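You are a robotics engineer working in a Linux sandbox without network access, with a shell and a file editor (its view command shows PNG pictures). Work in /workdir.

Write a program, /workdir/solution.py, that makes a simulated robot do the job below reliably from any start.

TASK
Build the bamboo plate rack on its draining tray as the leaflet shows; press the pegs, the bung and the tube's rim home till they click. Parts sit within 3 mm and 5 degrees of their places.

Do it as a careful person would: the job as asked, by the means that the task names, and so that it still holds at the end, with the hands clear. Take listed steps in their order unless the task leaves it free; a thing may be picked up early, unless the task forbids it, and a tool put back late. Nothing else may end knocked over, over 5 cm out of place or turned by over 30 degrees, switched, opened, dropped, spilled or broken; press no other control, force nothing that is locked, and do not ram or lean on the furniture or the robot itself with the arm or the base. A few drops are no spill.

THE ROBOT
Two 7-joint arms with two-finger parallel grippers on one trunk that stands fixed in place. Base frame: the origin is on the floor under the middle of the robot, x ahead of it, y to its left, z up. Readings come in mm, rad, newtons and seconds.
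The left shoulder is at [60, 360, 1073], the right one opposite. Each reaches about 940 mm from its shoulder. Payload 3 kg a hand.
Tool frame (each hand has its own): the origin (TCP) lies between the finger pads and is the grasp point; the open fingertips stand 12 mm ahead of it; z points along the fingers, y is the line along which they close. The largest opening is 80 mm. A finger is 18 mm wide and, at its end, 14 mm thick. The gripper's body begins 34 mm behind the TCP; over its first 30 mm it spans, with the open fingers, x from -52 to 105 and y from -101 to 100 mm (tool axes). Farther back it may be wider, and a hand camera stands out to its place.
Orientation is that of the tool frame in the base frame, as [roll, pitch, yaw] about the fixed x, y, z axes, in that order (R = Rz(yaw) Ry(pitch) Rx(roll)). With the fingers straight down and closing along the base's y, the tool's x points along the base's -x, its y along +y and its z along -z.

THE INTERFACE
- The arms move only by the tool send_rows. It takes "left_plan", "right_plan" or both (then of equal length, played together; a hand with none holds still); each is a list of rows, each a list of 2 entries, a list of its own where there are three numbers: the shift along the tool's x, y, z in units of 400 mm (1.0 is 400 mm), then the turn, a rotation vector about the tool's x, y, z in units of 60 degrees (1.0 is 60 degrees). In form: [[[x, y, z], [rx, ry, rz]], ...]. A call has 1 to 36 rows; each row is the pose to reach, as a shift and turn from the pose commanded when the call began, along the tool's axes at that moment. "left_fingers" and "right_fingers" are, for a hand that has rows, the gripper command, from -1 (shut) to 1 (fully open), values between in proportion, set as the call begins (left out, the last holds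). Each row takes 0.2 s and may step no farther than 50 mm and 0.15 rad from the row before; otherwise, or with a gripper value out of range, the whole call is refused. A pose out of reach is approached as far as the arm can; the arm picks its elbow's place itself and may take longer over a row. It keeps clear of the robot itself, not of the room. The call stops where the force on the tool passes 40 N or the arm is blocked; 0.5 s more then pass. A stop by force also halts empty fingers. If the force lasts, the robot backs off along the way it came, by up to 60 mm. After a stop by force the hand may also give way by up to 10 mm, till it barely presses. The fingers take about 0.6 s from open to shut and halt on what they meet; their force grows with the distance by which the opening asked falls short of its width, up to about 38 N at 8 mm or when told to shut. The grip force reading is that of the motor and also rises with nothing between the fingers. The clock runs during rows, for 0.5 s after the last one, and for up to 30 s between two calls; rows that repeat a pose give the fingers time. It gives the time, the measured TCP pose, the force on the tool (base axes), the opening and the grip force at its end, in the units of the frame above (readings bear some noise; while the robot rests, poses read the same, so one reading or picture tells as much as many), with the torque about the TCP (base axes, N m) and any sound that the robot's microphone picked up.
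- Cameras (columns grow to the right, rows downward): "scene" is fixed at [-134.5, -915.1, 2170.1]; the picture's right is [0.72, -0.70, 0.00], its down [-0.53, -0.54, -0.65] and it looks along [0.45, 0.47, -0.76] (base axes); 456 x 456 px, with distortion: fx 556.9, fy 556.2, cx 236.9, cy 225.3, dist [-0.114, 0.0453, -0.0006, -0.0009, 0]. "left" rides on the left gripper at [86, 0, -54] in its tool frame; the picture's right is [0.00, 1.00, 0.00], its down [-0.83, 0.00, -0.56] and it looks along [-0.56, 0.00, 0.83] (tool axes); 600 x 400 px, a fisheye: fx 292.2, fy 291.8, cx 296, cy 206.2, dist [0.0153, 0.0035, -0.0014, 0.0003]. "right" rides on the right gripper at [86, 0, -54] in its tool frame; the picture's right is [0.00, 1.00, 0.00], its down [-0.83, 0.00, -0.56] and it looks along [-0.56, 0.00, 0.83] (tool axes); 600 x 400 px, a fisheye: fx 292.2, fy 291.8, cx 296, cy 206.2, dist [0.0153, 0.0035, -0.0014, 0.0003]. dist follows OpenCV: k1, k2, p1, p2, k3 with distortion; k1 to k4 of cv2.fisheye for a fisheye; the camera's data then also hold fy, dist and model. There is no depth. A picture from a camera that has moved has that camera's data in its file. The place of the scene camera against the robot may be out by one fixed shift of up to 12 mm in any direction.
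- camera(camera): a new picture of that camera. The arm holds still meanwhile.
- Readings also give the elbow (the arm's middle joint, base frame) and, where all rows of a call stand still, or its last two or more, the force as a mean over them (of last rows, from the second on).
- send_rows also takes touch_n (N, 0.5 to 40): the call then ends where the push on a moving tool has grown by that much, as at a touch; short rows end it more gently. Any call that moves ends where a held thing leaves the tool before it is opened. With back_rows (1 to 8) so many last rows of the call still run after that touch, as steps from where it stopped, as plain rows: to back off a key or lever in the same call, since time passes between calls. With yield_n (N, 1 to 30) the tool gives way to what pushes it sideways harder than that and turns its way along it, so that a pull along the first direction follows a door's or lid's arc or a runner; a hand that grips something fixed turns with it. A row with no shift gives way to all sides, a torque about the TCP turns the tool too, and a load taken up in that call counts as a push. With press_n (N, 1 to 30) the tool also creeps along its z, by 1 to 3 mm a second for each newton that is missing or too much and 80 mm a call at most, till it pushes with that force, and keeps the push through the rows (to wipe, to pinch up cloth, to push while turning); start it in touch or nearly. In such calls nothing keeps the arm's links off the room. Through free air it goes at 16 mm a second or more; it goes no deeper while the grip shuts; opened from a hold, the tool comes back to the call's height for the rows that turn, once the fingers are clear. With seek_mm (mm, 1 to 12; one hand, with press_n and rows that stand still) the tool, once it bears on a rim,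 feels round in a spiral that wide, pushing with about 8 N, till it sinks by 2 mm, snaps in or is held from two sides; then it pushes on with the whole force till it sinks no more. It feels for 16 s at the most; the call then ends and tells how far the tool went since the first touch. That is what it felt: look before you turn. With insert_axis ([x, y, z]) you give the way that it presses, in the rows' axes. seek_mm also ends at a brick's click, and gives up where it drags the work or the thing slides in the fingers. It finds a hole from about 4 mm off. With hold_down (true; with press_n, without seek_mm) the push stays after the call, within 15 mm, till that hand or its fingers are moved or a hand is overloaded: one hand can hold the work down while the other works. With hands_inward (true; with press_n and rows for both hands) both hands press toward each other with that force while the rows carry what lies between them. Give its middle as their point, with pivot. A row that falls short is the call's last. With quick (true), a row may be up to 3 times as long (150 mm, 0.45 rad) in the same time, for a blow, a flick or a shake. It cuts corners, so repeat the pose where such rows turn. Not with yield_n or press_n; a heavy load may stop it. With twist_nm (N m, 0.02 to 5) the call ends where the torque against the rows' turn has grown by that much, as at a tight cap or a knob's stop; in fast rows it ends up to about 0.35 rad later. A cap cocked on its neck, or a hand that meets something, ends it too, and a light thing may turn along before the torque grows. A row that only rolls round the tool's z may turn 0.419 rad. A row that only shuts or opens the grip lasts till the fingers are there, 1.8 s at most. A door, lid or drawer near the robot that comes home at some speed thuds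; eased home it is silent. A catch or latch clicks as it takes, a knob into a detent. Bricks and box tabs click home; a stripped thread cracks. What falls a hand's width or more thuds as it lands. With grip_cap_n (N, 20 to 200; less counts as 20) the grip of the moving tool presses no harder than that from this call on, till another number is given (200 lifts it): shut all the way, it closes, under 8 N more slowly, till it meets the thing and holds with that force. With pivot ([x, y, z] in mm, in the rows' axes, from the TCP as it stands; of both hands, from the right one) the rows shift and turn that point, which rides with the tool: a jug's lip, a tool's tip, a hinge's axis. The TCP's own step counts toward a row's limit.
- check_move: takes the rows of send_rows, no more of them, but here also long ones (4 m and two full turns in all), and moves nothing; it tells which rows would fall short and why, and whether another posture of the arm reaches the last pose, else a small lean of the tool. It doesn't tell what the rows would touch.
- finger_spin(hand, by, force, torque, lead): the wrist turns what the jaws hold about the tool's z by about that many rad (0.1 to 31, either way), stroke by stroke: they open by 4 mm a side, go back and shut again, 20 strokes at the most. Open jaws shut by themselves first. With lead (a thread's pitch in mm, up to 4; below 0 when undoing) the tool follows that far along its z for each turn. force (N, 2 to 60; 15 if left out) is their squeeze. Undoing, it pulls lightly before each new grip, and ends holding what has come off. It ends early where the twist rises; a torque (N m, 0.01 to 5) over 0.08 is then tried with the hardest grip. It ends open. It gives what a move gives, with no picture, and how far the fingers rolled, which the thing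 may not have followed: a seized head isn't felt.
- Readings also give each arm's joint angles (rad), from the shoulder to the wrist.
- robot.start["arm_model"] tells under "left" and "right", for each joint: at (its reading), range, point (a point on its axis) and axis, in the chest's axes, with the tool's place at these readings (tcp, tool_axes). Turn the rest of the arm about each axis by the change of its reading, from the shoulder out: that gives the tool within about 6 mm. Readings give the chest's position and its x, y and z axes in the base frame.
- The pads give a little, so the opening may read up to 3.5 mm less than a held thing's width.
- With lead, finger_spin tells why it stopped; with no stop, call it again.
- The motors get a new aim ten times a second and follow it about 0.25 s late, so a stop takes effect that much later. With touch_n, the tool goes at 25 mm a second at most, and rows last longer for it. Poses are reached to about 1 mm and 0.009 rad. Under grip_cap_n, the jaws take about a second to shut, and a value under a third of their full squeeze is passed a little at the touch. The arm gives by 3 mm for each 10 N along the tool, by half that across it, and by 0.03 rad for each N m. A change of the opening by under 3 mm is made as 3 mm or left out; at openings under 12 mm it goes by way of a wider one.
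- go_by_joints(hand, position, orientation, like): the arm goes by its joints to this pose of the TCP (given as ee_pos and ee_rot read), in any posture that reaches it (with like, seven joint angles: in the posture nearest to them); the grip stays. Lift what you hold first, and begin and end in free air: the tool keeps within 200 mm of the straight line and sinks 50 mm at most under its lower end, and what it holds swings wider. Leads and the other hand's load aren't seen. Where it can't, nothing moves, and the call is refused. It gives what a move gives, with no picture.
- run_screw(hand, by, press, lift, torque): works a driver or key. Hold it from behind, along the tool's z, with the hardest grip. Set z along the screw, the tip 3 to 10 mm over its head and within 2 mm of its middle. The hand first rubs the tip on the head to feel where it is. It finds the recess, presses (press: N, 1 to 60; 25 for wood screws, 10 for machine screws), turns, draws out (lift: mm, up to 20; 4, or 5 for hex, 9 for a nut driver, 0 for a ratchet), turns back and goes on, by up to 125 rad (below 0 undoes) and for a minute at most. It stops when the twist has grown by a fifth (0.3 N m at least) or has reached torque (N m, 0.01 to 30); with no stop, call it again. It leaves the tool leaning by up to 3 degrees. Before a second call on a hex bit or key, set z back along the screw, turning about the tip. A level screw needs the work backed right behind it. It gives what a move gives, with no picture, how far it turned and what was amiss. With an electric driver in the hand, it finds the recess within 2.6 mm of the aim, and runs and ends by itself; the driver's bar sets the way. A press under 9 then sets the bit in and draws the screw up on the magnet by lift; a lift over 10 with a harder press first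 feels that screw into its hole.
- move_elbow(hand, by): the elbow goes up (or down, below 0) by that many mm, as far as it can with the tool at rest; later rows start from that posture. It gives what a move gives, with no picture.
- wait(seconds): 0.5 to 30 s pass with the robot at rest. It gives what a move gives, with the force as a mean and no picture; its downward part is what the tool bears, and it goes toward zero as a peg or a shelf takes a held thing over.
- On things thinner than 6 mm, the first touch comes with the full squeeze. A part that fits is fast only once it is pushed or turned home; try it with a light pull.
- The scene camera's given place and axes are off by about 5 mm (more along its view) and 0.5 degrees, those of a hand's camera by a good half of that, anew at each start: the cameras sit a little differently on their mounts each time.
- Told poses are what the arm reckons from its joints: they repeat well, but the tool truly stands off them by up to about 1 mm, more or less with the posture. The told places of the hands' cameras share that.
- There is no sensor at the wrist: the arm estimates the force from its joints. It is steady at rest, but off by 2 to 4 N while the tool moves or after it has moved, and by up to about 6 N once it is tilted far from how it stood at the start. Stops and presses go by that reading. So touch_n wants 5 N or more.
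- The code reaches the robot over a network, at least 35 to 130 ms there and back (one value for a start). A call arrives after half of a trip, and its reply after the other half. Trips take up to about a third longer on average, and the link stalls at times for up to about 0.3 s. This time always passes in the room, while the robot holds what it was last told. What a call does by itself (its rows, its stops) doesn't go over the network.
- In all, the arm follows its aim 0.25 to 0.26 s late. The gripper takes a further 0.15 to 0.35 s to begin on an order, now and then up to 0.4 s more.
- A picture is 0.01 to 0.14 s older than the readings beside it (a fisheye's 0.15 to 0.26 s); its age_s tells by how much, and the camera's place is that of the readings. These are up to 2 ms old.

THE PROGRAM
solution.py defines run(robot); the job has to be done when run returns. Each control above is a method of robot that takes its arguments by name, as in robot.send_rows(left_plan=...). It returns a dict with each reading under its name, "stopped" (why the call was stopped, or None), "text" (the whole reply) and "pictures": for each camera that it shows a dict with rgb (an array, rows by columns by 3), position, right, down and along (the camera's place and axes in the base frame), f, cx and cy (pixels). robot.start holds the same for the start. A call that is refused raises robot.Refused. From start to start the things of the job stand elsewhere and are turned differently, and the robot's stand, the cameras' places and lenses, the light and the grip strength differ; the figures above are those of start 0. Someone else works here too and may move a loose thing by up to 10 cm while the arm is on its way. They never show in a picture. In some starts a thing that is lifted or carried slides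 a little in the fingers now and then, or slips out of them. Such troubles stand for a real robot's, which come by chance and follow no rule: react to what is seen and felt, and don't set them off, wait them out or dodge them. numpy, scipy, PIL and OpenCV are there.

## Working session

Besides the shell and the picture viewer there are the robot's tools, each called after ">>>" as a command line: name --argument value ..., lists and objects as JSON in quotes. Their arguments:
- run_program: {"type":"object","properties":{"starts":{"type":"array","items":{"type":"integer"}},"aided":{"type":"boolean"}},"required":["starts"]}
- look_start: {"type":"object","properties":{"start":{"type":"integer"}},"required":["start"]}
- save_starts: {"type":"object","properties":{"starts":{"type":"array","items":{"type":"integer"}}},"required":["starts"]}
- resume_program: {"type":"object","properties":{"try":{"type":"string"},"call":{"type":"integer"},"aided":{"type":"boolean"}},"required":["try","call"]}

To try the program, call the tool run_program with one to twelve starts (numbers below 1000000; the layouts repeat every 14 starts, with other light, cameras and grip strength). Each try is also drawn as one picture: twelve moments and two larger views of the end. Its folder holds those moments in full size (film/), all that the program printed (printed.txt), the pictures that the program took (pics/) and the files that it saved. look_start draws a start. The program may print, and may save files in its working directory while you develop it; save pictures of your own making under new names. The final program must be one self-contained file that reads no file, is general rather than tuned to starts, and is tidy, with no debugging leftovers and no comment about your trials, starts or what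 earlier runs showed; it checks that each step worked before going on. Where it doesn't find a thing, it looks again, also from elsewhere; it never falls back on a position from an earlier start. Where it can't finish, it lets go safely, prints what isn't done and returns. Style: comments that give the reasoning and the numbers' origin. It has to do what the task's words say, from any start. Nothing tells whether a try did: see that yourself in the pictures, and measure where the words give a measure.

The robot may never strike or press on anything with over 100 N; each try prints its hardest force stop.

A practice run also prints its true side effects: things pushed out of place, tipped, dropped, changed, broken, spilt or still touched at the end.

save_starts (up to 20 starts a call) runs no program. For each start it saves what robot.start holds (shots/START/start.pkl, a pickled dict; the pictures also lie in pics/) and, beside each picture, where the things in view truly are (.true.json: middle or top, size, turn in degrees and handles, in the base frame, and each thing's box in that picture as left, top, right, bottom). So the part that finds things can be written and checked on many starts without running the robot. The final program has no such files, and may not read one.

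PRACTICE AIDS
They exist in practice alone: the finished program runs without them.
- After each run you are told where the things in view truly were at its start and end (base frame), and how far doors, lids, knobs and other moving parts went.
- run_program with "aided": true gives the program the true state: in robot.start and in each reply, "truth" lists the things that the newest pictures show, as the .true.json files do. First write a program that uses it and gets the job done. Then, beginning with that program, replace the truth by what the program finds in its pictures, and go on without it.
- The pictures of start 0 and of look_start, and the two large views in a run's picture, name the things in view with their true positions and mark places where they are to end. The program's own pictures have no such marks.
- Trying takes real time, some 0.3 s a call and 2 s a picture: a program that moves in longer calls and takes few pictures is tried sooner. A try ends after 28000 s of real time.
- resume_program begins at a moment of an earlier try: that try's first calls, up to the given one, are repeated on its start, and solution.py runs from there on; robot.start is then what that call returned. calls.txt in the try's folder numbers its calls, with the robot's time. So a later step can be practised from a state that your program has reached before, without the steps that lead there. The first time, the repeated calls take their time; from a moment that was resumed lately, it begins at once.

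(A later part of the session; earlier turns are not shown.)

```bash
cd /workdir && cat src/d_arm.py src/e_plan.py
```

```text
# ----------------------------------------------------------------------------
# The arms: reach, the room that a hand takes up, and moves.
# ----------------------------------------------------------------------------

FINGERS_DOWN = pose_of(pitch=180.0)
# Link lengths from arm_model: upper arm, forearm, and the wrist's offsets across and along the tool.
UPPER_ARM, FOREARM, WRIST_ACROSS, WRIST_ALONG = 326.6, 392.7, 88.0, 207.0
FULL_OPENING = 80.0


def tool_pose(position, yaw, tilt=0.0, roll=0.0):
    """At yaw 0 the camera is on the robot's side of the fingers; tilt above 0 raises the camera."""
    return pose_of(position, yaw, tilt, roll) @ FINGERS_DOWN


def hand_points(gap):
    """Points on the surface of the hand (tool frame), measured in pictures by the other hand."""
    def block(xs, ys, zs, step):
        axes = [np.linspace(*ends, int(abs(ends[1] - ends[0]) / step) + 2) for ends in (xs, ys, zs)]
        return np.stack(np.meshgrid(*axes), axis=-1).reshape(-1, 3)

    parts = [block(both(19), both(92), (-34, -34.1), 12), block(both(26), both(102), (-48, -48.1), 14),
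             block((-52, -28), both(16), (-43, -88), 16), block((80, 112), both(14), (-66, -78), 12),
             block((88, 100), both(14), (-47, -47.1), 10)]
    for sign in (-1, 1):
        inner = gap / 2
        parts.append(block(both(9), (sign * inner, sign * (inner + 14)), (-6, 4), 8))
        parts.append(block(both(9), (sign * inner, sign * (inner + 14)), (12, 12.1), 3))
        parts.append(block(both(9.5), (sign * (inner + 10), sign * (inner + 20)), (-18, -18.1), 8))
        parts.append(block(both(10), (sign * (inner + 8), sign * (inner + 26)), (-29, -29.1), 8))
    return np.unique(np.round(np.vstack(parts) * 2) / 2, axis=0)


class Arm:
    def __init__(self, link, side):
        self.link, self.side = link, side
        self.sign = 1 if side == "left" else -1
        model, start = link.robot.start["arm_model"][side], link.robot.start
        self.shoulder = np.array(start["chest position"]) + np.array(model["point"][0]) @ np.array(start["chest axes"])
        self.mount = Mount()
        self.aim = self.tool  # the commanded pose, which rows start from

    def reading(self, name):
        return self.link.reply[f"{self.side}_{name}"]

    @property
    def tool(self):
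        roll, pitch, yaw = np.degrees(self.reading("ee_rot"))
        return pose_of(self.reading("ee_pos"), yaw, pitch, roll)

    pose = tool  # a held thing rides on the tool

    @property
    def gap(self):
        return self.reading("finger_gap")

    def posture(self, tools):
        """Reach to spare (mm), wrist bend and roll to spare (degrees), and balls that cover the wrist.

        The arm is taken to lie in the plane of the shoulder and the tool's axis, where it reaches farthest.
        """
        axis, offset = tools[..., :3, 2], tools[..., :3, 3] - self.shoulder
        along = np.sum(offset * axis, axis=-1, keepdims=True)
        outward = unit(offset - along * axis)
        across = np.sum(offset * outward, axis=-1, keepdims=True)
        span = np.hypot(along - WRIST_ALONG, across - WRIST_ACROSS)
        at_wrist = np.arccos(np.clip((span ** 2 + FOREARM ** 2 - UPPER_ARM ** 2) / (2 * span * FOREARM), -1, 1))
        # The forearm's axis passes 12 degrees off the line from the elbow to the wrist.
        bend = np.arctan2(across - WRIST_ACROSS, along - WRIST_ALONG) - at_wrist - np.radians(12)
        roll = np.degrees(np.arctan2(np.sum(outward * tools[..., :3, 1], axis=-1),
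                                     -np.sum(outward * tools[..., :3, 0], axis=-1)))
        # The last joint turns from -119 to 209 degrees (mirrored on the left); the one before bends to -33.
        roll_spare = 164 - np.abs(wrapped(self.sign * roll - 45))
        tip, forearm = tools[..., :3, 3], np.cos(bend) * axis + np.sin(bend) * outward
        wrist, hinge = tip - WRIST_ALONG * axis - WRIST_ACROSS * outward, np.cross(axis, outward)
        balls = np.stack([tip - 140 * axis, tip - WRIST_ALONG * axis, wrist - 50 * hinge, wrist + 50 * hinge,
                          wrist - 90 * forearm, wrist - 180 * forearm], axis=-2)
        return (UPPER_ARM + FOREARM - span)[..., 0], np.degrees(bend[..., 0]) + 33, roll_spare, balls

    def angles(self, tool):
        """Yaw, tilt and roll, the yaw counted the way that the wrist can turn."""
        angles = Rotation.from_matrix((tool @ FINGERS_DOWN)[:3, :3]).as_euler("ZYX", degrees=True)
        offset = tool[:3, 3] - self.shoulder
        middle = np.degrees(np.arctan2(offset[1], offset[0])) - self.sign * 45
        angles[0] = middle + wrapped(angles[0] - middle)
        return angles

    def within_reach(self, tool, spare=12.0):
        """The pose, drawn toward the shoulder or pushed from it as far as reach and the wrist's bend demand."""
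        inward = unit((self.shoulder - tool[:3, 3]) * [1, 1, 0])
        for _ in range(100):
            reach, bend, _, _ = self.posture(tool)
            if reach >= spare and bend >= 6:
                break
            tool = shifted(tool, 2 * inward if reach < spare else -2 * inward)
        return tool

    def line(self, start, end, step=40.0, spare=None):
        """Poses on a straight way, close enough for rows; with spare, bent so as to stay within reach."""
        first, last = (np.r_[tool[:3, 3], self.angles(tool)] for tool in (start, end))
        count = max(1, int(np.ceil(max(np.linalg.norm((last - first)[:3]) / step,
                                       np.linalg.norm((last - first)[3:]) / 7.5))))
        way = [tool_pose(values[:3], *values[3:]) for values in np.linspace(first, last, count + 1)[1:]]
        if spare is None:
            return way
        way = [start] + [self.within_reach(tool, spare) for tool in way[:-1]] + [end]
        return [tool for pair in zip(way, way[1:]) for tool in self.line(*pair, step=step + 5)]

    def rows(self, way):
        """Poses as rows: shifts in units of 400 mm and turns in units of 60 degrees, in the tool's axes."""
        twists = [to_twist(inverse(self.aim) @ tool) for tool in way]
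        return [[list(twist[:3] / 400), list(twist[3:] / (np.pi / 3))] for twist in twists]

    def follow(self, way, opening=None, settle=0, **options):
        """Send the poses, 20 a call so that no call turns by half a turn; returns why it stopped, if it did."""
        way = list(way) + [way[-1]] * settle
        if opening is not None:
            options[f"{self.side}_fingers"] = float(np.clip(2 * opening / FULL_OPENING - 1, -1, 1))
        for first in range(0, len(way), 20):
            part = way[first:first + 20]
            step = to_twist(inverse(self.aim) @ part[0])
            if np.linalg.norm(step[:3]) > 49 or np.linalg.norm(step[3:]) > 0.148:
                return "the arm fell short of its way"
            stopped = self.link.call("send_rows", **{f"{self.side}_plan": self.rows(part)}, **options)["stopped"]
            # The commanded pose is never told. Readings scatter about it by 0.3 mm, so they only nudge
            # its estimate, unless a stop or a press has put it somewhere else.
            miss = to_twist(inverse(part[-1]) @ self.tool)
            near = not stopped and np.linalg.norm(miss[:3]) < 1.5 and np.linalg.norm(miss[3:]) < 0.012
            self.aim = part[-1] @ from_twist(0.3 * miss) if near else self.tool
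            if stopped:
                return stopped
        return None

    def move(self, goal, step=40.0, **options):
        return self.follow(self.line(self.aim, goal, step), **options)

    def set_fingers(self, opening):
        return self.follow([self.aim], opening, settle=4)

    @property
    def twisted(self):
        """Whether the elbow has drifted so far out of the arm's plane that joints may meet their ends."""
        return abs(self.reading("joint angles")[2]) > 0.8

    def untwist(self):
        """Back to the posture in that plane, for a tool that points down at yaw 0 in free air."""
        offset = self.tool[:3, 3] - self.shoulder
        heading = float(-self.sign * np.arctan2(offset[1], offset[0]))
        self.link.call("go_by_joints", hand=self.side, position=list(self.reading("ee_pos")),
                       orientation=list(self.reading("ee_rot")), like=[heading, 0.3, 0, 1.9, 0, 1.0, heading])
        self.aim = self.tool

    def picture(self):
        data = self.link.call("camera", camera=self.side)["pictures"][self.side]
        return Picture(data, self.tool, self.gap, self.mount)


class Link:
    """The robot, with its latest readings."""

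    def __init__(self, robot):
        self.robot, self.reply = robot, dict(robot.start)
        self.clicks = 0

    def call(self, name, **arguments):
        reply = getattr(self.robot, name)(**arguments)
        self.reply.update(reply)
        self.clicks += sum(line.startswith("heard") and ("snap" in line or "click" in line)
                           for line in reply["text"].splitlines())
        return reply


# ----------------------------------------------------------------------------
# Planning: which hand takes a part, and how, so that it can also put it down.
# ----------------------------------------------------------------------------

# width: across the jaws; opening: of the jaws on the way in and out; tip: of the fingers above the part's underside;
# period: the turn after which it fits its seat again; entry: how far it sinks into the seat.
Grip = namedtuple("Grip", "width opening tip period entry")
GRIPS = {
    "foot": Grip(20.0, 38.0, 10.5, 180, BRACKET_TOP - TRAY_FLOOR),
    "rail": Grip(22.0, 42.0, 6.0, 180, FOOT_HEIGHT - FOOT_NOTCH_FLOOR + RAIL_NOTCH),
    "peg": Grip(13.0, 21.0, 56.0, 15, TENON),
    "bung": Grip(21.0, 38.0, 9.5, 15, BUNG_STEM),
    "sieve": Grip(54.0, 68.0, 4.0, 15, SOCKET_TOP - TRAY_FLOOR),
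    "tube": Grip(54.0, 72.0, 80.0, 15, SOCKET_TOP - TRAY_FLOOR - SIEVE_HEIGHT),
    "rim": Grip(59.6, 74.0, 2.0, 180, RIM_SKIRT),
}
BARS = ("foot", "rail")
TILTS = (0.0, 20.0, 27.0, 34.0, 40.0, 45.0)
LOOK_HEIGHT = 45.0  # of the tool above a grasp, for the picture before it
Plan = namedtuple("Plan", "cost arm hold roll")


def tip_depth(tilt):
    """How far the fingers' lowest corner (12 mm ahead, 9 mm aside) lies under the TCP."""
    return 12 * np.cos(np.radians(tilt)) + 9 * np.abs(np.sin(np.radians(tilt)))


def holds_of(kind):
    """Tool poses in the part's frame (by yaw, then all the rest), and how much less good each is."""
    offsets = np.arange(-90, 91, 15) if kind == "rail" else (-62, -15, 0, 15, 62) if kind == "foot" else [0]
    choices = list(itertools.product(TILTS, offsets))
    holds = np.array([tool_pose((offset, 0, GRIPS[kind].tip + tip_depth(tilt)), 0, tilt) for tilt, offset in choices])
    costs = np.array([0.3 * (tilt / 45) ** 2 + 0.5 * (offset / 90) ** 2 for tilt, offset in choices])
    turns = np.array([pose_of(yaw=yaw) for yaw in range(0, 360, 180 if kind in BARS else 15)])
    return turns[:, None] @ holds, costs


def rolls_of(kind):
    """A bar at the end of the reach may be taken or set down leaning; 12 degrees gain 40 mm and still fit."""
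    angles = (0, -6, 6, -12, 12) if kind in BARS else (0,)
    rolls = [pose_of((0, 0, 3 + 10 * abs(np.sin(np.radians(angle)))), roll=angle) @ pose_of((0, 0, -3))
             for angle in angles]
    return np.array(rolls), np.abs(angles) / 10


def shortfall(value, least, wish):
    """0 at the wish and above, 1 at the least that will do, endless below it."""
    return np.where(value < least, np.inf, np.maximum((wish - value) / (wish - least), 0) ** 2)


def rate(arm, tools, opening, scene):
    """How awkward each tool pose is for the arm, among these things."""
    shape, tools = tools.shape[:-2], tools.reshape(-1, 4, 4)
    cost = np.zeros(len(tools))
    for poses in (raised(tools, LOOK_HEIGHT), tools):
        reach, bend, roll, balls = arm.posture(poses)
        cost = np.maximum(cost, shortfall(reach, 4, 30) + shortfall(bend, 5, 15) + shortfall(roll, 22, 45))
    able = np.isfinite(cost)
    points = hand_points(opening)
    world = points @ tools[able, :3, :3].transpose(0, 2, 1) + tools[able, None, :3, 3]
    tips = points[:, 2] > -10
    # The fingertips work close to what carries the part, whose place is known best.
    fixed = [thing for thing in scene if thing.lineage()[-1].kind == "tray" and thing.kind != "peg"]
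    loose = [thing for thing in scene if thing not in fixed]
    near = np.minimum(clearance(world[:, tips], 0, fixed, 1.0), world[:, tips, 2].min(axis=1) - TABLE_Z)
    room = np.min([clearance(world[:, tips], 0, loose, 12.0), clearance(world[:, ~tips], 2, scene, 12.0),
                   world[:, ~tips, 2].min(axis=1) - 2 - TABLE_Z, clearance(balls[able], 62, scene, 12.0)], axis=0)
    cost[able] += np.where(near < 0.5, np.inf, shortfall(room, 2.5, 12))
    return cost.reshape(shape)


def rate_picks(arm, kind, pose, scene):
    """For each hold, the cost of taking a part from this pose, and the best roll to take it with."""
    (holds, costs), (rolls, roll_costs) = holds_of(kind), rolls_of(kind)
    rated = rate(arm, pose @ rolls[:, None, None] @ holds, GRIPS[kind].opening, scene) + roll_costs[:, None, None]
    return rated.min(axis=0) + costs, rolls[rated.argmin(axis=0)]


def rate_puts(arm, kind, pose, holds, scene):
    """For each of these holds, the cost of setting a part down at this pose, and the best roll and turn for it."""
    rolls, roll_costs = rolls_of(kind)
    turns = np.array([pose_of(yaw=yaw) for yaw in range(0, 360, GRIPS[kind].period)])
    tools = pose @ rolls[:, None, None] @ turns[:, None] @ holds
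    rated = (rate(arm, tools, GRIPS[kind].opening, scene) + roll_costs[:, None, None]).reshape(-1, len(holds))
    roll, turn = np.divmod(rated.argmin(axis=0), len(turns))
    return rated.min(axis=0), rolls[roll], turns[turn]


def rate_all_puts(arm, kind, pose, scene):
    """The same costs for all holds; those that differ by the part's period cost the same."""
    holds, _ = holds_of(kind)
    repeats = 360 // GRIPS[kind].period
    distinct = holds[:len(holds) // repeats]
    costs = rate_puts(arm, kind, pose, distinct.reshape(-1, 4, 4), scene)[0]
    return np.tile(costs.reshape(distinct.shape[:2]), (repeats, 1))


def cheapest(kind, picks, puts):
    """The best plan from each arm's costs of taking and of setting down."""
    plans = []
    for arm, (costs, rolls) in picks.items():
        total = costs + puts[arm]
        index = np.unravel_index(total.argmin(), total.shape)
        plans.append(Plan(total[index], arm, holds_of(kind)[0][index], rolls[index]))
    return min(plans, key=lambda plan: plan.cost)


def resting_places(kind, scene, table):
    """Free places on the table, in the zone that both arms reach."""
    yaws = range(0, 180, 30) if kind in BARS else range(0, 180, 60) if kind == "rim" else (0,)
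    for x, y, yaw in itertools.product(range(540, 821, 40), range(-320, 321, 40), yaws):
        thing = Thing(kind, pose_of((x, y, TABLE_Z), yaw))
        if inside(table, thing.points) > 20 and not overlaps(thing, scene, depth=-22.0):
            yield thing.pose


DETOUR = 2.0  # the cost of putting a part down on the way and taking it anew


def release_pose(seat):
    """Where a part is let go. The fingers don't fit into the socket, so the sieve falls the last 16 mm."""
    return raised(seat.pose, 16.0 * (seat.kind == "sieve" and seat.parent is not None))


def plan_move(arms, part, seat, scene, table):
    """How to take the part, and where to: its seat, or a resting place if no one hold serves both ends."""
    kind, scene = part.kind, [thing for thing in scene if thing is not part]
    picks = {arm: rate_picks(arm, kind, part.pose, scene) for arm in arms}
    puts = {arm: rate_all_puts(arm, kind, release_pose(seat), scene) for arm in arms}
    best, goal = cheapest(kind, picks, puts), seat
    least = DETOUR + min(costs.min() for costs, _ in picks.values()) + min(costs.min() for costs in puts.values())
    if kind == "peg" or best.cost <= least:  # a peg does not stand safely by itself
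        return best, goal
    places = sorted(resting_places(kind, scene, table), key=lambda pose: np.hypot(pose[0, 3] - 500, pose[1, 3]))
    for pose in places[:60]:
        first = cheapest(kind, picks, {arm: rate_all_puts(arm, kind, pose, scene) for arm in arms})
        if first.cost + DETOUR < best.cost:
            second = cheapest(kind, {arm: rate_picks(arm, kind, pose, scene) for arm in arms}, puts)
            if first.cost + second.cost + DETOUR < best.cost:
                best, goal = first._replace(cost=first.cost + second.cost + DETOUR), Thing(kind, pose)
    return best, goal


WALL_OPENING = 16.0


def wall_holds():
    """Pinches of the tray's wall away from brackets, boss and socket, the fingertips 1.5 mm over its floor."""
    x, y = np.array(TRAY_HALF) - 1.5
    spots = [(along, sign * y, 0) for along in (-90, -40, 10) for sign in (-1, 1)] + [(-x, 0, 90), (x, -20, 90)]
    return np.array([tool_pose((x, y, TRAY_FLOOR + 1.5 + tip_depth(tilt)), yaw + turn, tilt)
                     for (x, y, yaw), turn, tilt in itertools.product(spots, (0, 180), (0, 20, 34))])


def reach_cost(arms, seat, shift=(0, 0, 0)):
    """How awkward a seat is by its distance alone."""
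    return min(rate_all_puts(arm, seat.kind, shifted(release_pose(seat), shift), []).min() for arm in arms)


def plan_pull(arms, tray, seat, scene, table):
    """A short, free slide of the tray that brings the seat into reach: cost, arm, tool pose and shift."""
    others = [thing for thing in scene if tray not in thing.lineage()]
    tools, pulls = tray.pose @ wall_holds(), [(np.inf, None, None, None)]
    for length, heading in itertools.product((20, 32, 44, 60, 80), range(120, 241, 15)):
        shift = apply(pose_of(yaw=heading), (length, 0, 0))
        on_way = [Thing("tray", shifted(tray.pose, share * shift)) for share in (0.5, 1)]
        if inside(table, on_way[-1].points) < 5 or any(overlaps(thing, others, depth=-4.0) for thing in on_way):
            continue
        cost = reach_cost(arms, seat, shift) + (length / 60) ** 2
        for arm in arms if cost < min(pull[0] for pull in pulls) else ():
            rated = rate(arm, tools, WALL_OPENING, [thing for thing in scene if thing is not tray])
            rated = np.maximum(rated, rate(arm, shifted(tools, shift), WALL_OPENING, others))
            pulls.append((cost + rated.min(), arm, wall_holds()[rated.argmin()], shift))
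    return min(pulls, key=lambda pull: pull[0])
```

```bash
cd /workdir && cat src/f_job.py; cat tmp/log.py tmp/resume.py lg v.py dev.py
```

```text
# ----------------------------------------------------------------------------
# The job.
# ----------------------------------------------------------------------------

COUNTS = {"tube": 1, "holder": 1, "rail": 2, "foot": 2, "bung": 1, "rim": 1, "sieve": 1}
PRESSED = ("bung", "peg", "rim")


class Trouble(Exception):
    """A step did not work."""


class Slipped(Trouble):
    """The held part has left the fingers."""


def miss_of(pose, goal):
    """Shift (mm) and turn (degrees) from a pose to its goal, in the goal's axes."""
    twist = to_twist(inverse(goal) @ pose)
    return twist[:3], np.degrees(twist[3:])


def note(*words):
    pass


class Job:
    def __init__(self, robot):
        self.link = Link(robot)
        self.arms = [Arm(self.link, side) for side in ("left", "right")]
        self.scene, self.tray, self.table = [], None, None
        self.working = None
        self.columns = {}  # of each peg in the holder

    # -- moving about ---------------------------------------------------------

    def held_by(self, arm):
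        return [thing for thing in self.scene if thing.parent is arm]

    def room_on(self, arm, way):
        """The least room that the hand and its load have at each of these poses."""
        held = self.held_by(arm)
        points = np.vstack([hand_points(arm.gap)] + [apply(thing.local, thing.shape.points[::4]) for thing in held])
        way = np.array(way)
        world = points @ way[:, :3, :3].transpose(0, 2, 1) + way[:, None, :3, 3]
        things = [thing for thing in self.scene if thing not in held]
        return np.min([clearance(world, 0, things), clearance(arm.posture(way)[3], 62, things),
                       world[..., 2].min(axis=1) - TABLE_Z], axis=0)

    def travel(self, arm, goal, opening=None, settle=2):
        """Up, across and down. A load is carried as low as is clear, so that it would not fall far."""
        if self.working not in (None, arm):  # one hand works at a time
            self.park(self.working)
        self.working = arm
        start = arm.aim
        lowest = max(start[2, 3], goal[2, 3])
        if np.linalg.norm((goal - start)[:2, 3]) > 60 and not self.held_by(arm):
            lowest = max(lowest, TABLE_Z + 150)  # over everything, wherever it may have been moved to
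        for height in np.arange(lowest, lowest + 200, 12):
            ends = [raised(tool, height - tool[2, 3]) for tool in (start, goal)]
            ends = [arm.within_reach(tool, 4) if height > TABLE_Z + 140 else tool for tool in ends]
            if self.room_on(arm, [ends[0]] + arm.line(*ends, step=20, spare=12)).min() > 18:
                break
        way = arm.line(start, ends[0], step=25) + arm.line(*ends, spare=12) + arm.line(ends[1], goal, step=25)
        self.go(arm, way, opening=opening, settle=settle)

    def feel(self, arm, way, **options):
        """A move that may end early, at a touch; tells whether it did."""
        stopped = arm.follow(way, **options)
        for part in self.held_by(arm):
            if arm.gap < GRIPS[part.kind].width - 6:
                raise Slipped(f"the {part.kind} slipped out of the fingers")
        return stopped

    def go(self, arm, way, **options):
        """A move that has to arrive."""
        stopped = self.feel(arm, way, **options)
        shift, turn = miss_of(arm.tool, way[-1])
        if stopped or np.linalg.norm(shift) > 6 or np.linalg.norm(turn) > 3:
            raise Trouble(stopped or "the arm fell short of its way")

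    def rise(self, arm, by, step=23):
        self.feel(arm, arm.line(arm.aim, raised(arm.aim, by), step), settle=2)

    def park(self, arm):
        """High over the table's end: clear of the other arm, and far enough out not to fold over the shoulder."""
        self.travel(arm, tool_pose((660, arm.sign * 500, 990), 0), settle=0)
        if arm.twisted:
            arm.untwist()
        self.working = None

    # -- looking --------------------------------------------------------------

    def survey(self):
        """Look at the table from above and at the tray from three sides; find everything; calibrate the cameras."""
        pictures = []
        for arm in self.arms:
            self.park(arm)
        for arm in self.arms:
            for x, y, z, yaw, tilt in ((720, 470, 1010, -180, 34), (720, 260, 1010, -180, 34), (690, 50, 1010, -180, 34),
                                       (720, 40, 880, -180, 0), (720, 40, 880, -90, 0), (720, 40, 880, 0, 0)):
                self.travel(arm, tool_pose((x, arm.sign * y, z), arm.sign * yaw, tilt))
                pictures.append(arm.picture())
        self.tray = search(pictures, "tray", [], candidates=2)
        self.scene = [self.tray]
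        self.calibrate(pictures, (10, 6, 4, 3))
        self.table = find_table(pictures)
        self.scene += filter(None, [find_leaflet(pictures)])
        for kind, count in COUNTS.items():
            for _ in range(count):
                thing = search(pictures, kind, self.scene, self.table)
                self.scene.append(thing)
                for index, at in enumerate(HOLDER_HOLES if kind == "holder" else []):
                    self.scene.append(Thing("peg", thing.pose @ pose_of((*at, PEG_IN_HOLDER)), parent=thing))
                    self.columns[self.scene[-1]] = index // 2
        self.calibrate(pictures, (4, 3, 2.5))
        note("surveyed", "all", pictures[-1])

    def calibrate(self, pictures, reaches):
        things = [lying_flat(thing) for thing in self.scene if thing.parent is None and thing.kind != "leaflet"]
        mounts = [Unknown(arm.mount, (3, 3, 5), 0.4, np.eye(4)) for arm in self.arms]
        fit(pictures, things + mounts + [swaying(picture) for picture in pictures], self.scene, reaches)

    def refit(self, picture, thing):
        """Fit a thing on the table, with all that sits in it, to a near picture; tells whether it is there."""
        before = thing.pose
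        fit([picture], [lying_flat(thing)], self.scene, (24, 12, 6, 3))
        share, total = agreement([picture], thing, self.scene, within=2.5)
        note("refit", thing.kind, miss_of(thing.pose, before), share, total, picture)
        if share < 0.5:
            thing.pose = before
        return share >= 0.5

    def find_again(self, arm, thing):
        """Look for a thing from above where it was last seen, then from both sides."""
        pictures, rest = [], [other for other in self.scene if thing not in other.lineage()]
        for dx, dy in ((0, 0), (-40, 100), (-40, -100)):
            x, y = thing.middle[:2] + [dx - 45, dy]
            self.travel(arm, arm.within_reach(tool_pose((x, y, TABLE_Z + 170), 180, 34)), FULL_OPENING)
            pictures.append(arm.picture())
            found = search(pictures, thing.kind, rest, self.table) if thing.kind != "peg" else None
            note("find", thing.kind, found.pose[:3, 3] if found else None, pictures[-1])
            if found:
                # The holder looks the same from both ends, but its pegs stay where they are in it.
                turned = thing.kind == "holder" and abs(wrapped(yaw_of(found.pose) - yaw_of(thing.pose))) > 90
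                thing.pose = found.pose @ pose_of(yaw=180 * turned)
                return
        raise Trouble(f"the {thing.kind} is nowhere to be seen")

    def still_there(self, arm, thing):
        """A near look before a grasp; where the thing has been moved, it is found anew."""
        root, expected = thing.lineage()[-1], thing.middle
        if not self.refit(arm.picture(), root):
            self.find_again(arm, root)
            return False
        return np.linalg.norm(thing.middle - expected) < 6

    def sight(self, arm, part, seat):
        """Fit the held part and its seat in one picture, so that the camera's errors cancel."""
        picture = arm.picture()
        self.refit(picture, self.tray)
        before = part.pose, seat.pose
        loose = (2.0, 2.0, 2.0) if part.kind in BARS else (2.0, 2.0, 0.3)
        unknowns = [swaying(picture), Unknown(part, loose, (1.0, 1.0, 1.0), pose_of(part.pose[:3, 3]))]
        unknowns += [lying_flat(thing, *((5, 3) if thing is self.tray else (0.7, 0.4))) for thing in seat.lineage()[1:]]
        fit([picture], unknowns, self.scene, (8, 4, 3, 2.5))
        note("sight", part.kind, miss_of(part.pose, before[0]), miss_of(seat.pose, before[1]),
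             agreement([picture], part, self.scene), agreement([picture], self.tray, self.scene), picture)

    def sits(self, arm, part):
        """Whether a picture shows a part in the place where it was let go."""
        picture, place = arm.picture(), part.local.copy()
        self.refit(picture, self.tray)
        unknowns = [swaying(picture), lying_flat(self.tray, 3, 2), lying_flat(part, 1.5, 1, 1.5, 1.5)]
        fit([picture], unknowns, self.scene, (6, 3, 2.5))
        off = np.linalg.norm(apply(part.local, part.shape.points) - apply(place, part.shape.points), axis=1).max()
        note("placed", part.kind, off, miss_of(part.local, place), agreement([picture], part, self.scene), picture)
        flat = inverse(place) @ part.local
        part.local = place @ pose_of((*flat[:2, 3], 0), yaw_of(flat))
        return True

    # -- handling -------------------------------------------------------------

    def grasp(self, arm, tool, width):
        self.go(arm, arm.line(arm.aim, raised(tool, 32), step=10))
        self.go(arm, arm.line(arm.aim, tool, step=4), touch_n=10)
        arm.set_fingers(0)
        note("gripped", arm.gap, miss_of(arm.tool, tool))
        if not width - 3.5 < arm.gap < width + 2:  # the pads give by up to 3.5 mm
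            raise Trouble("the fingers did not close on what they should")

    def take(self, part, plan):
        arm, grip = plan.arm, GRIPS[part.kind]
        if arm.twisted:
            self.park(arm)
        self.travel(arm, raised(part.pose @ plan.roll @ plan.hold, LOOK_HEIGHT), grip.opening)
        if not self.still_there(arm, part):
            return False
        self.grasp(arm, part.pose @ plan.roll @ plan.hold, grip.width)
        part.pose = part.pose @ plan.roll
        part.attach(arm)
        self.go(arm, arm.line(arm.aim, raised(arm.aim, 18), step=6))
        return True

    def insert(self, arm, part, seat, place):
        """Lower the held part into its seat, feeling for the way in where it lands on the edge."""
        entry = GRIPS[part.kind].entry - (release_pose(seat) - seat.pose)[2, 3]

        def tool_at(height, askew=0.0):
            return raised(release_pose(seat), height) @ pose_of(yaw=askew) @ place @ inverse(part.local)

        def height():
            return (arm.tool - tool_at(0))[2, 3]

        for seek in (2, 3, 4):
            # The arm ignores turns under half a degree, so a bar arrives turned by more and is then turned true.
            hover = tool_at(entry + 8, askew=1.5 * (part.kind in BARS))
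            if seek == 2:
                self.travel(arm, hover)
            else:
                self.rise(arm, 10)
                self.go(arm, arm.line(arm.aim, hover, step=10), settle=2)
            self.sight(arm, part, seat)
            self.go(arm, [tool_at(entry + 2.5)], settle=1)
            note("ready", miss_of(arm.tool, tool_at(0)))
            self.feel(arm, arm.line(arm.aim, tool_at(0 if part.kind == "sieve" else -2.5), step=1.1), touch_n=7)
            note("lowered", part.kind, height(), miss_of(part.pose, tool_at(0) @ part.local))
            inside_at = entry - 2.2 if part.kind in PRESSED else 1.6
            if height() > inside_at:
                self.feel(arm, [arm.aim], settle=3, seek_mm=seek, press_n=9, insert_axis=list(-arm.tool[2, :3]))
                note("sought", part.kind, height(), miss_of(part.pose, tool_at(0) @ part.local))
            if height() < inside_at:
                return height()
        self.rise(arm, 15)
        raise Trouble(f"the {part.kind} does not go in")

    def put(self, arm, part, seat):
        """Set the held part into its seat or on the table, and let go; tells whether it clicked."""
        scene, clicks = [thing for thing in self.scene if thing is not part], self.link.clicks
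        _, roll, turn = (values[0] for values in
                         rate_puts(arm, part.kind, release_pose(seat), inverse(part.local)[None], scene))
        tool = seat.pose @ roll @ turn @ inverse(part.local)
        if seat.parent is None:
            self.travel(arm, raised(tool, 8))
            self.feel(arm, arm.line(arm.aim, raised(tool, -4), step=1.5), touch_n=6)
        else:
            height = self.insert(arm, part, seat, roll @ turn)
            for force in (15, 24, 34) if part.kind in PRESSED else ():
                if self.link.clicks > clicks or force > 15 and height < 1.2 and part.kind == "peg":
                    break
                # The arm gives by 0.3 mm a newton, and the stop comes a quarter of a second late.
                before = arm.tool[2, 3]
                self.feel(arm, arm.line(arm.aim, raised(arm.aim, -height - 0.6 * force - 3), step=1.2), touch_n=force)
                height += arm.tool[2, 3] - before
                note("pressed", part.kind, force, height, self.link.clicks - clicks)
        part.attach(seat.parent)
        part.pose = seat.pose @ turn
        arm.set_fingers(GRIPS[part.kind].opening)
        self.rise(arm, LOOK_HEIGHT)
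        return self.link.clicks > clicks

    def pull_tray(self, seat):
        """Slide the tray nearer by its wall."""
        cost, arm, hold, shift = plan_pull(self.arms, self.tray, seat, self.scene, self.table)
        note("pull", cost, arm.side if arm else None, shift, hold[:3, 3] if arm else None)
        if cost >= reach_cost(self.arms, seat):
            return
        self.travel(arm, raised(self.tray.pose @ hold, LOOK_HEIGHT), WALL_OPENING)
        if self.still_there(arm, self.tray):
            self.grasp(arm, self.tray.pose @ hold, 3.0)
            self.feel(arm, arm.line(arm.aim, shifted(arm.aim, shift), step=4), touch_n=15)
            self.tray.pose = shifted(self.tray.pose, (arm.tool - self.tray.pose @ hold)[:3, 3] * [1, 1, 0])
            arm.set_fingers(WALL_OPENING)
            self.rise(arm, LOOK_HEIGHT)
            self.still_there(arm, self.tray)

    def install(self, seat, parts):
        """Bring one of the parts to the seat; returns it and whether it clicked."""
        for _ in range(8):
            if reach_cost(self.arms, seat) > 1.5:
                self.pull_tray(seat)
            plans = [(*plan_move(self.arms, part, seat, self.scene, self.table), part) for part in parts]
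            plan, goal, part = min(plans, key=lambda entry: entry[0].cost)
            arm = plan.arm
            note("plan", seat.kind, arm.side, plan.cost, arm.angles(part.pose @ plan.roll @ plan.hold), plan.hold[:3, 3], goal is seat)
            if not np.isfinite(plan.cost):
                raise Trouble(f"the {seat.kind} is out of reach")
            try:
                if not self.take(part, plan):
                    continue
                parts = [part]
                clicked = self.put(arm, part, goal)
                if goal is seat and self.sits(arm, part):
                    return part, clicked
            except Slipped:
                note("SLIPPED", part.kind, part.pose[:3, 3])
                part.attach(None)
                part.pose = pose_of((*part.pose[:2, 3], TABLE_Z), yaw_of(part.pose))
                self.rise(arm, 60)
                self.find_again(arm, part)
        raise Trouble(f"the {seat.kind} would not go to its place")

    def loose(self, kind):
        return [thing for thing in self.scene if thing.kind == kind and thing.lineage()[-1] is not self.tray]

    def mount(self, kind, base, local):
        part, clicked = self.install(Thing(kind, base.pose @ local, parent=base), self.loose(kind))
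        if kind in PRESSED and not clicked:
            raise Trouble(f"the {kind} did not click")
        return part

    def fill(self, rail):
        """Press five pegs home. A peg clicks in one hole only and slides through freely in the others.

        The holder keeps them in the order of the holes, but neither it nor the rail shows from which end.
        So a peg that stays silent is moved on, and each click or silence tells more about the order.
        """
        seats = [Thing("peg", rail.pose @ pose_of((x, 0, RAIL_HEIGHT - TENON)), parent=rail) for x in HOLE_XS]
        orders, silent, stray = [seats, seats[::-1]], set(), None
        free = sorted(seats, key=lambda seat: -np.linalg.norm(seat.middle - self.arms[1].shoulder))
        while free:
            pairs = [(seat, peg) for seat in free for peg in ([stray] if stray else self.loose("peg"))
                     if (seat, peg) not in silent]
            pairs = [(seat, peg) for seat, peg in pairs
                     if any(order[self.columns[peg]] is seat for order in orders)] or pairs
            if not pairs:
                raise Trouble("a peg clicks in none of the free holes")
            seat = pairs[0][0]
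            peg, clicked = self.install(seat, [peg for other, peg in pairs if other is seat])
            note("PEG", self.columns[peg], seats.index(seat), clicked)
            orders = [order for order in orders if (order[self.columns[peg]] is seat) == clicked]
            stray = None if clicked else peg
            if clicked:
                free.remove(seat)
            else:
                silent.add((seat, peg))

    def build(self):
        tray = self.tray
        self.mount("bung", tray, pose_of((*BOSS_AT, BOSS_TOP - BUNG_STEM)))
        for x in FOOT_XS:
            self.mount("foot", tray, pose_of((x, 0, TRAY_FLOOR), 90))
        height = TRAY_FLOOR + FOOT_NOTCH_FLOOR - RAIL_NOTCH
        for rail in [self.mount("rail", tray, pose_of((RAIL_X, y, height))) for y in RAIL_YS]:
            self.fill(rail)
        self.mount("sieve", tray, pose_of((*SOCKET_AT, TRAY_FLOOR)))
        tube = self.mount("tube", tray, pose_of((*SOCKET_AT, TRAY_FLOOR + SIEVE_HEIGHT)))
        along = yaw_of(tray.pose) - yaw_of(tube.pose)
        self.mount("rim", tube, pose_of((0, 0, TUBE_HEIGHT - RIM_SKIRT), along))


def run(robot):
    job = Job(robot)
    try:
        job.survey()
        job.build()
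        job.park(job.working)
        print("DONE")
    except Trouble as trouble:
        print("Not finished:", trouble)


# ---- development logging (not part of the final program) ----
import pickle, traceback
np.set_printoptions(precision=2, suppress=True, linewidth=200, legacy='1.25')
_log = open("log.txt", "w"); _shots = []; _job = []
def _fmt(w):
    if isinstance(w, (tuple, list)): return "(" + " ".join(_fmt(x) for x in w) + ")"
    if isinstance(w, (float, np.floating)): return "%.2f" % w
    if isinstance(w, Thing): return w.kind
    if isinstance(w, Picture): return "pic%d" % w.number
    return str(w)
def _state():
    job = _job[0]
    return [(t.kind, t.pose, job.scene.index(t.parent) if t.parent in job.scene else (t.parent.side if isinstance(t.parent, Arm) else None)) for t in job.scene]
def note(*words):
    print(" ".join(_fmt(w) for w in words), file=_log, flush=True)
    for w in words:
        if isinstance(w, Picture):
            _shots.append(dict(what=words[0], kind=_fmt(words[1]), number=w.number, tool=w.tool, gap=w.gap_, mount=w.mount.local.copy(), sway=w.sway.local.copy(), scene=_state(),
                               mounts={a.side: a.mount.local.copy() for a in _job[0].arms}, table=_job[0].table, working=getattr(_job[0].working, 'side', None),
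                               columns={_job[0].scene.index(t): c for t, c in _job[0].columns.items() if t in _job[0].scene}))
_call, _count = Link.call, [0]
def _logged(self, name, **a):
    try: r = _call(self, name, **a)
    except Exception as e:
        print("   REFUSED", name, e, file=_log, flush=True); raise
    _count[0] += 1
    if name != "camera":
        side = a.get("hand") or ("left" if "left_plan" in a else "right")
        extra = {k: v for k, v in a.items() if "plan" not in k and k not in ("insert_axis", "position", "orientation", "like")}
        keys = ("mean force", "allow a turn", "time", "_ee_", "_ft_", "_finger_gap", "_grasp_force", "_joint", "_elbow", "chest")
        text = " | ".join(l for l in r["text"].splitlines() if not any(k in l.split(":")[0] for k in keys))
        text = text.replace("the force on the tool changed by as much as was asked; the commanded pose now lies on the row's line, as far along as the tool got", "TOUCH")
        text = text.replace("it sank and bears again, or is held from two sides; the commanded pose is now the measured one", "SANK").replace("tool went since the first touch", "went")
        extra = {k.replace(side + "_", ""): (round(v, 2) if isinstance(v, float) else v) for k, v in extra.items()}
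        print("   #%d t%.1f %s %s n%d %s p%s F%s q3=%.2f gap%.1f %s" % (_count[0], r["time"], name[:4], side[0], len(a.get(side + "_plan", [])), extra or "",
              np.round(r[side + "_ee_pos"], 1), np.round(r[side + "_ft_force"], 1), r[side + "_joint angles"][2], r[side + "_finger_gap"], text), file=_log, flush=True)
    return r
Link.call = _logged
_picture = Arm.picture
def _numbered(self):
    p = _picture(self); p.number = _count[0]; p.gap_ = self.gap; return p
Arm.picture = _numbered
_init = Job.__init__
def _keep(self, robot):
    _init(self, robot); _job.append(self)
Job.__init__ = _keep
_run = run
def run(robot):
    try: _run(robot)
    except Exception:
        traceback.print_exc(file=_log); print("CRASH", traceback.format_exc()[-300:])
    finally:
        _log.flush(); pickle.dump(_shots, open("shots.pkl", "wb"))


def restore(robot, folder, number):
    """development only: the job's state as it was at a logged picture"""
    start = pickle.load(open("/workdir/shots/0/start.pkl", "rb"))
    robot.start.setdefault("arm_model", start["arm_model"])
    job = Job(robot)
    shots = [s for s in pickle.load(open(f"/workdir/runs/{folder}/shots.pkl", "rb")) if s["number"] <= number]
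    arms = {arm.side: arm for arm in job.arms}
    last = shots[-1]
    job.scene = [Thing(k, pose) for k, pose, _ in last["scene"]]
    for t, (k, pose, par) in zip(job.scene, last["scene"]):
        if par is not None: t.attach(arms[par] if isinstance(par, str) else job.scene[par])
    job.tray = job.scene[0]
    if "mounts" in last:
        for arm in job.arms: arm.mount.local = last["mounts"][arm.side]
        job.columns = {job.scene[i]: c for i, c in last["columns"].items()}; job.table = last["table"]; job.working = arms.get(last["working"])
    else:
        arm = min(job.arms, key=lambda a: np.linalg.norm(a.tool - last["tool"])); arm.mount.local = last["mount"]; job.working = arm
        job.table = np.float32([[520, -600], [1000, -600], [1000, 600], [520, 600]])[:, None]
    _count[0] = number
    return job
#!/bin/sh
# compact log of a run
grep -v '^   #.*gap[0-9.]* $' /workdir/runs/$1*/log.txt | sed 's/^[^:]*log.txt://; s/stopped in row/row/; s/ ([a-z]* hand)//; s/  */ /g; s/\[ /[/g' | cut -c1-${2:-210}
from dev import *
a=sys.argv[1:]; ns=[int(x) for x in a[1:]]
view(a[0],ns,scale=1.5 if len(ns)<=4 else 1.0,cols=2 if len(ns)<=4 else 3)
import glob,os,json,sys
exec(''.join(open(f).read() for f in sorted(glob.glob('/workdir/src/*.py'))))
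import geo
from geo import montage
np.set_printoptions(precision=2,suppress=True,linewidth=170)
MOUNTS={'left':Mount(),'right':Mount()}
CAM=np.eye(4); CAM[:3,:3]=Rotation.from_matrix(np.array([[0,1,0],[-.8272,0,-.5619],[-.5619,0,.8272]]).T).as_matrix(); CAM[:3,3]=[86,0,-54]
def pic(png,gap=80):
    d=geo.load(png); side='left' if 'left' in png else 'right'
    p=Picture(d,np.eye(4),gap,MOUNTS[side]); p.tool=p.told@inverse(CAM); p.hand.pose=p.tool; p.name=png; return p
def draw(p,things,others=(),scale=2,crop=None,reach=3,gain=1.0):
    im=cv2.resize(np.clip(p.rgb[:,:,::-1]*gain,0,255).astype(np.uint8),None,fx=scale,fy=scale,interpolation=cv2.INTER_CUBIC); allp=[]
    for t in things:
        e=find_edges(p,expected_edges(p,t,[o for o in list(things)+list(others) if o is not t]),reach)
        for q,n,o,f,pl in zip(e['pixels'],e['normals'],e['offset'],e['found'],e['plain']):
            c=(0,255,0) if f and abs(o)<0.7 else (0,255,255) if f and abs(o)<1.3 else (0,0,255) if pl else (255,0,255)
            x=(q+.5)*scale-.5; cv2.circle(im,(int(x[0]*16),int(x[1]*16)),int(16*max(1,scale/3)),c,-1,cv2.LINE_AA,4); allp.append(x)
    if crop and allp:
        a=np.array(allp); lo=np.maximum(a.min(0)-crop,0).astype(int); hi=(a.max(0)+crop).astype(int); im=im[lo[1]:hi[1],lo[0]:hi[0]]
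    return np.ascontiguousarray(im[::-1,::-1])
def show(t): return '%s %s yaw %.2f lean %.2f'%(t.kind,t.pose[:3,3],yaw_of(t.pose),lean_of(t.pose))
def fitdims(ps,make,x0,others=(),pose=None,prior=2.0,iters=4,reach=3):
    """least squares over free shape numbers; make(x) -> Thing with the same sample layout"""
    x=np.array(x0,float)
    for it in range(iters):
        t=make(x); rows=[];res=[];W=[]
        for p in ps:
            e=find_edges(p,expected_edges(p,t,list(others)),reach if it else reach+2); f=e['found']
            if not f.any(): continue
            eye=apply(inverse(t.pose),p.eye); P0,_=t.shape.edges_from(eye)
            from scipy.spatial import cKDTree
            J=[]
            for k in range(len(x)):
                y=x.copy(); y[k]+=1e-3; t2=make(y); P1,_=t2.shape.edges_from(apply(inverse(t2.pose),p.eye))
                idx=cKDTree(P1).query(e['points'][f])[1]
                d=(p.project(apply(t2.pose,P1[idx]))-e['pixels'][f])/1e-3
                J.append(np.sum(d*e['normals'][f],1))
            J=np.array(J).T; ok=np.abs(J).max(1)<30
            rows.append(J[ok]); res.append(e['offset'][f][ok]); W.append(e['weight'][f][ok])
        J=np.vstack(rows); r=np.concatenate(res); w=np.concatenate(W); dx=np.zeros(len(x))
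        for sc in (2,1,0.7,0.7):
            ww=w/(1+((r-J@dx)/sc)**2)**2
            A=J.T@(J*ww[:,None])+np.eye(len(x))/prior**2
            dx=np.linalg.solve(A,J.T@(ww*r)+(np.array(x0)-x)/prior**2)
        x+=dx
    return x,np.sqrt(np.diag(np.linalg.inv(A)))*0.5
import pickle
def shots(run):
    out=[]
    files=sorted(glob.glob(f'/workdir/runs/{run}*/shots.pkl')); folder=os.path.dirname(files[0])
    cams=[int(l.split()[0]) for l in open(folder+'/calls.txt') if l.strip().endswith('camera')]
    pngs=sorted([f for f in glob.glob(folder+'/pics/*.png') if '/000_' not in f],key=lambda f:int(os.path.basename(f).split('_')[0]))
    names=dict(zip(cams,pngs))
    for s in pickle.load(open(files[0],'rb')):
        f=names[s['number']]
        m=Mount(); m.local=s['mount']; p=Picture(geo.load(f),s['tool'],s['gap'],m); p.sway.local=s['sway']; p.name=f
        scene=[Thing(k,pose) for k,pose,_ in s['scene']]
        for t,(k,pose,par) in zip(scene,s['scene']):
            t.held=isinstance(par,str)
            if isinstance(par,int): t.attach(scene[par])
        p.scene=scene; p.what=s['what']; p.kind=s['kind']; p.number=s['number']; out.append(p)
    return out
def view(run,numbers,scale=1.5,cols=2,gain=1.3):
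    ps={p.number:p for p in shots(run)}; ims=[]
    for n in numbers:
        p=ps[n]; im=draw(p,[t for t in p.scene if t.kind!='leaflet'],scale=scale,gain=gain)
        cv2.putText(im,f'{n} {p.what} {p.kind}',(5,22),0,0.7,(0,0,255),2); ims.append(im)
    montage(ims,cols)
class FakeLink:
    def __init__(s):
        st=pickle.load(open('/workdir/shots/0/start.pkl','rb'))
        class R: start=st
        s.robot=R; s.reply=dict(st)
def fake_arms():
    l=FakeLink(); return [Arm(l,'left'),Arm(l,'right')]
def scene_of(run,index=-1):
    s=pickle.load(open(sorted(glob.glob(f'/workdir/runs/{run}*/shots.pkl'))[0],'rb'))[index]
    scene=[Thing(k,pose) for k,pose,_ in s['scene']]
    for t,(k,pose,par) in zip(scene,s['scene']):
        if isinstance(par,int): t.attach(scene[par])
    return scene
```

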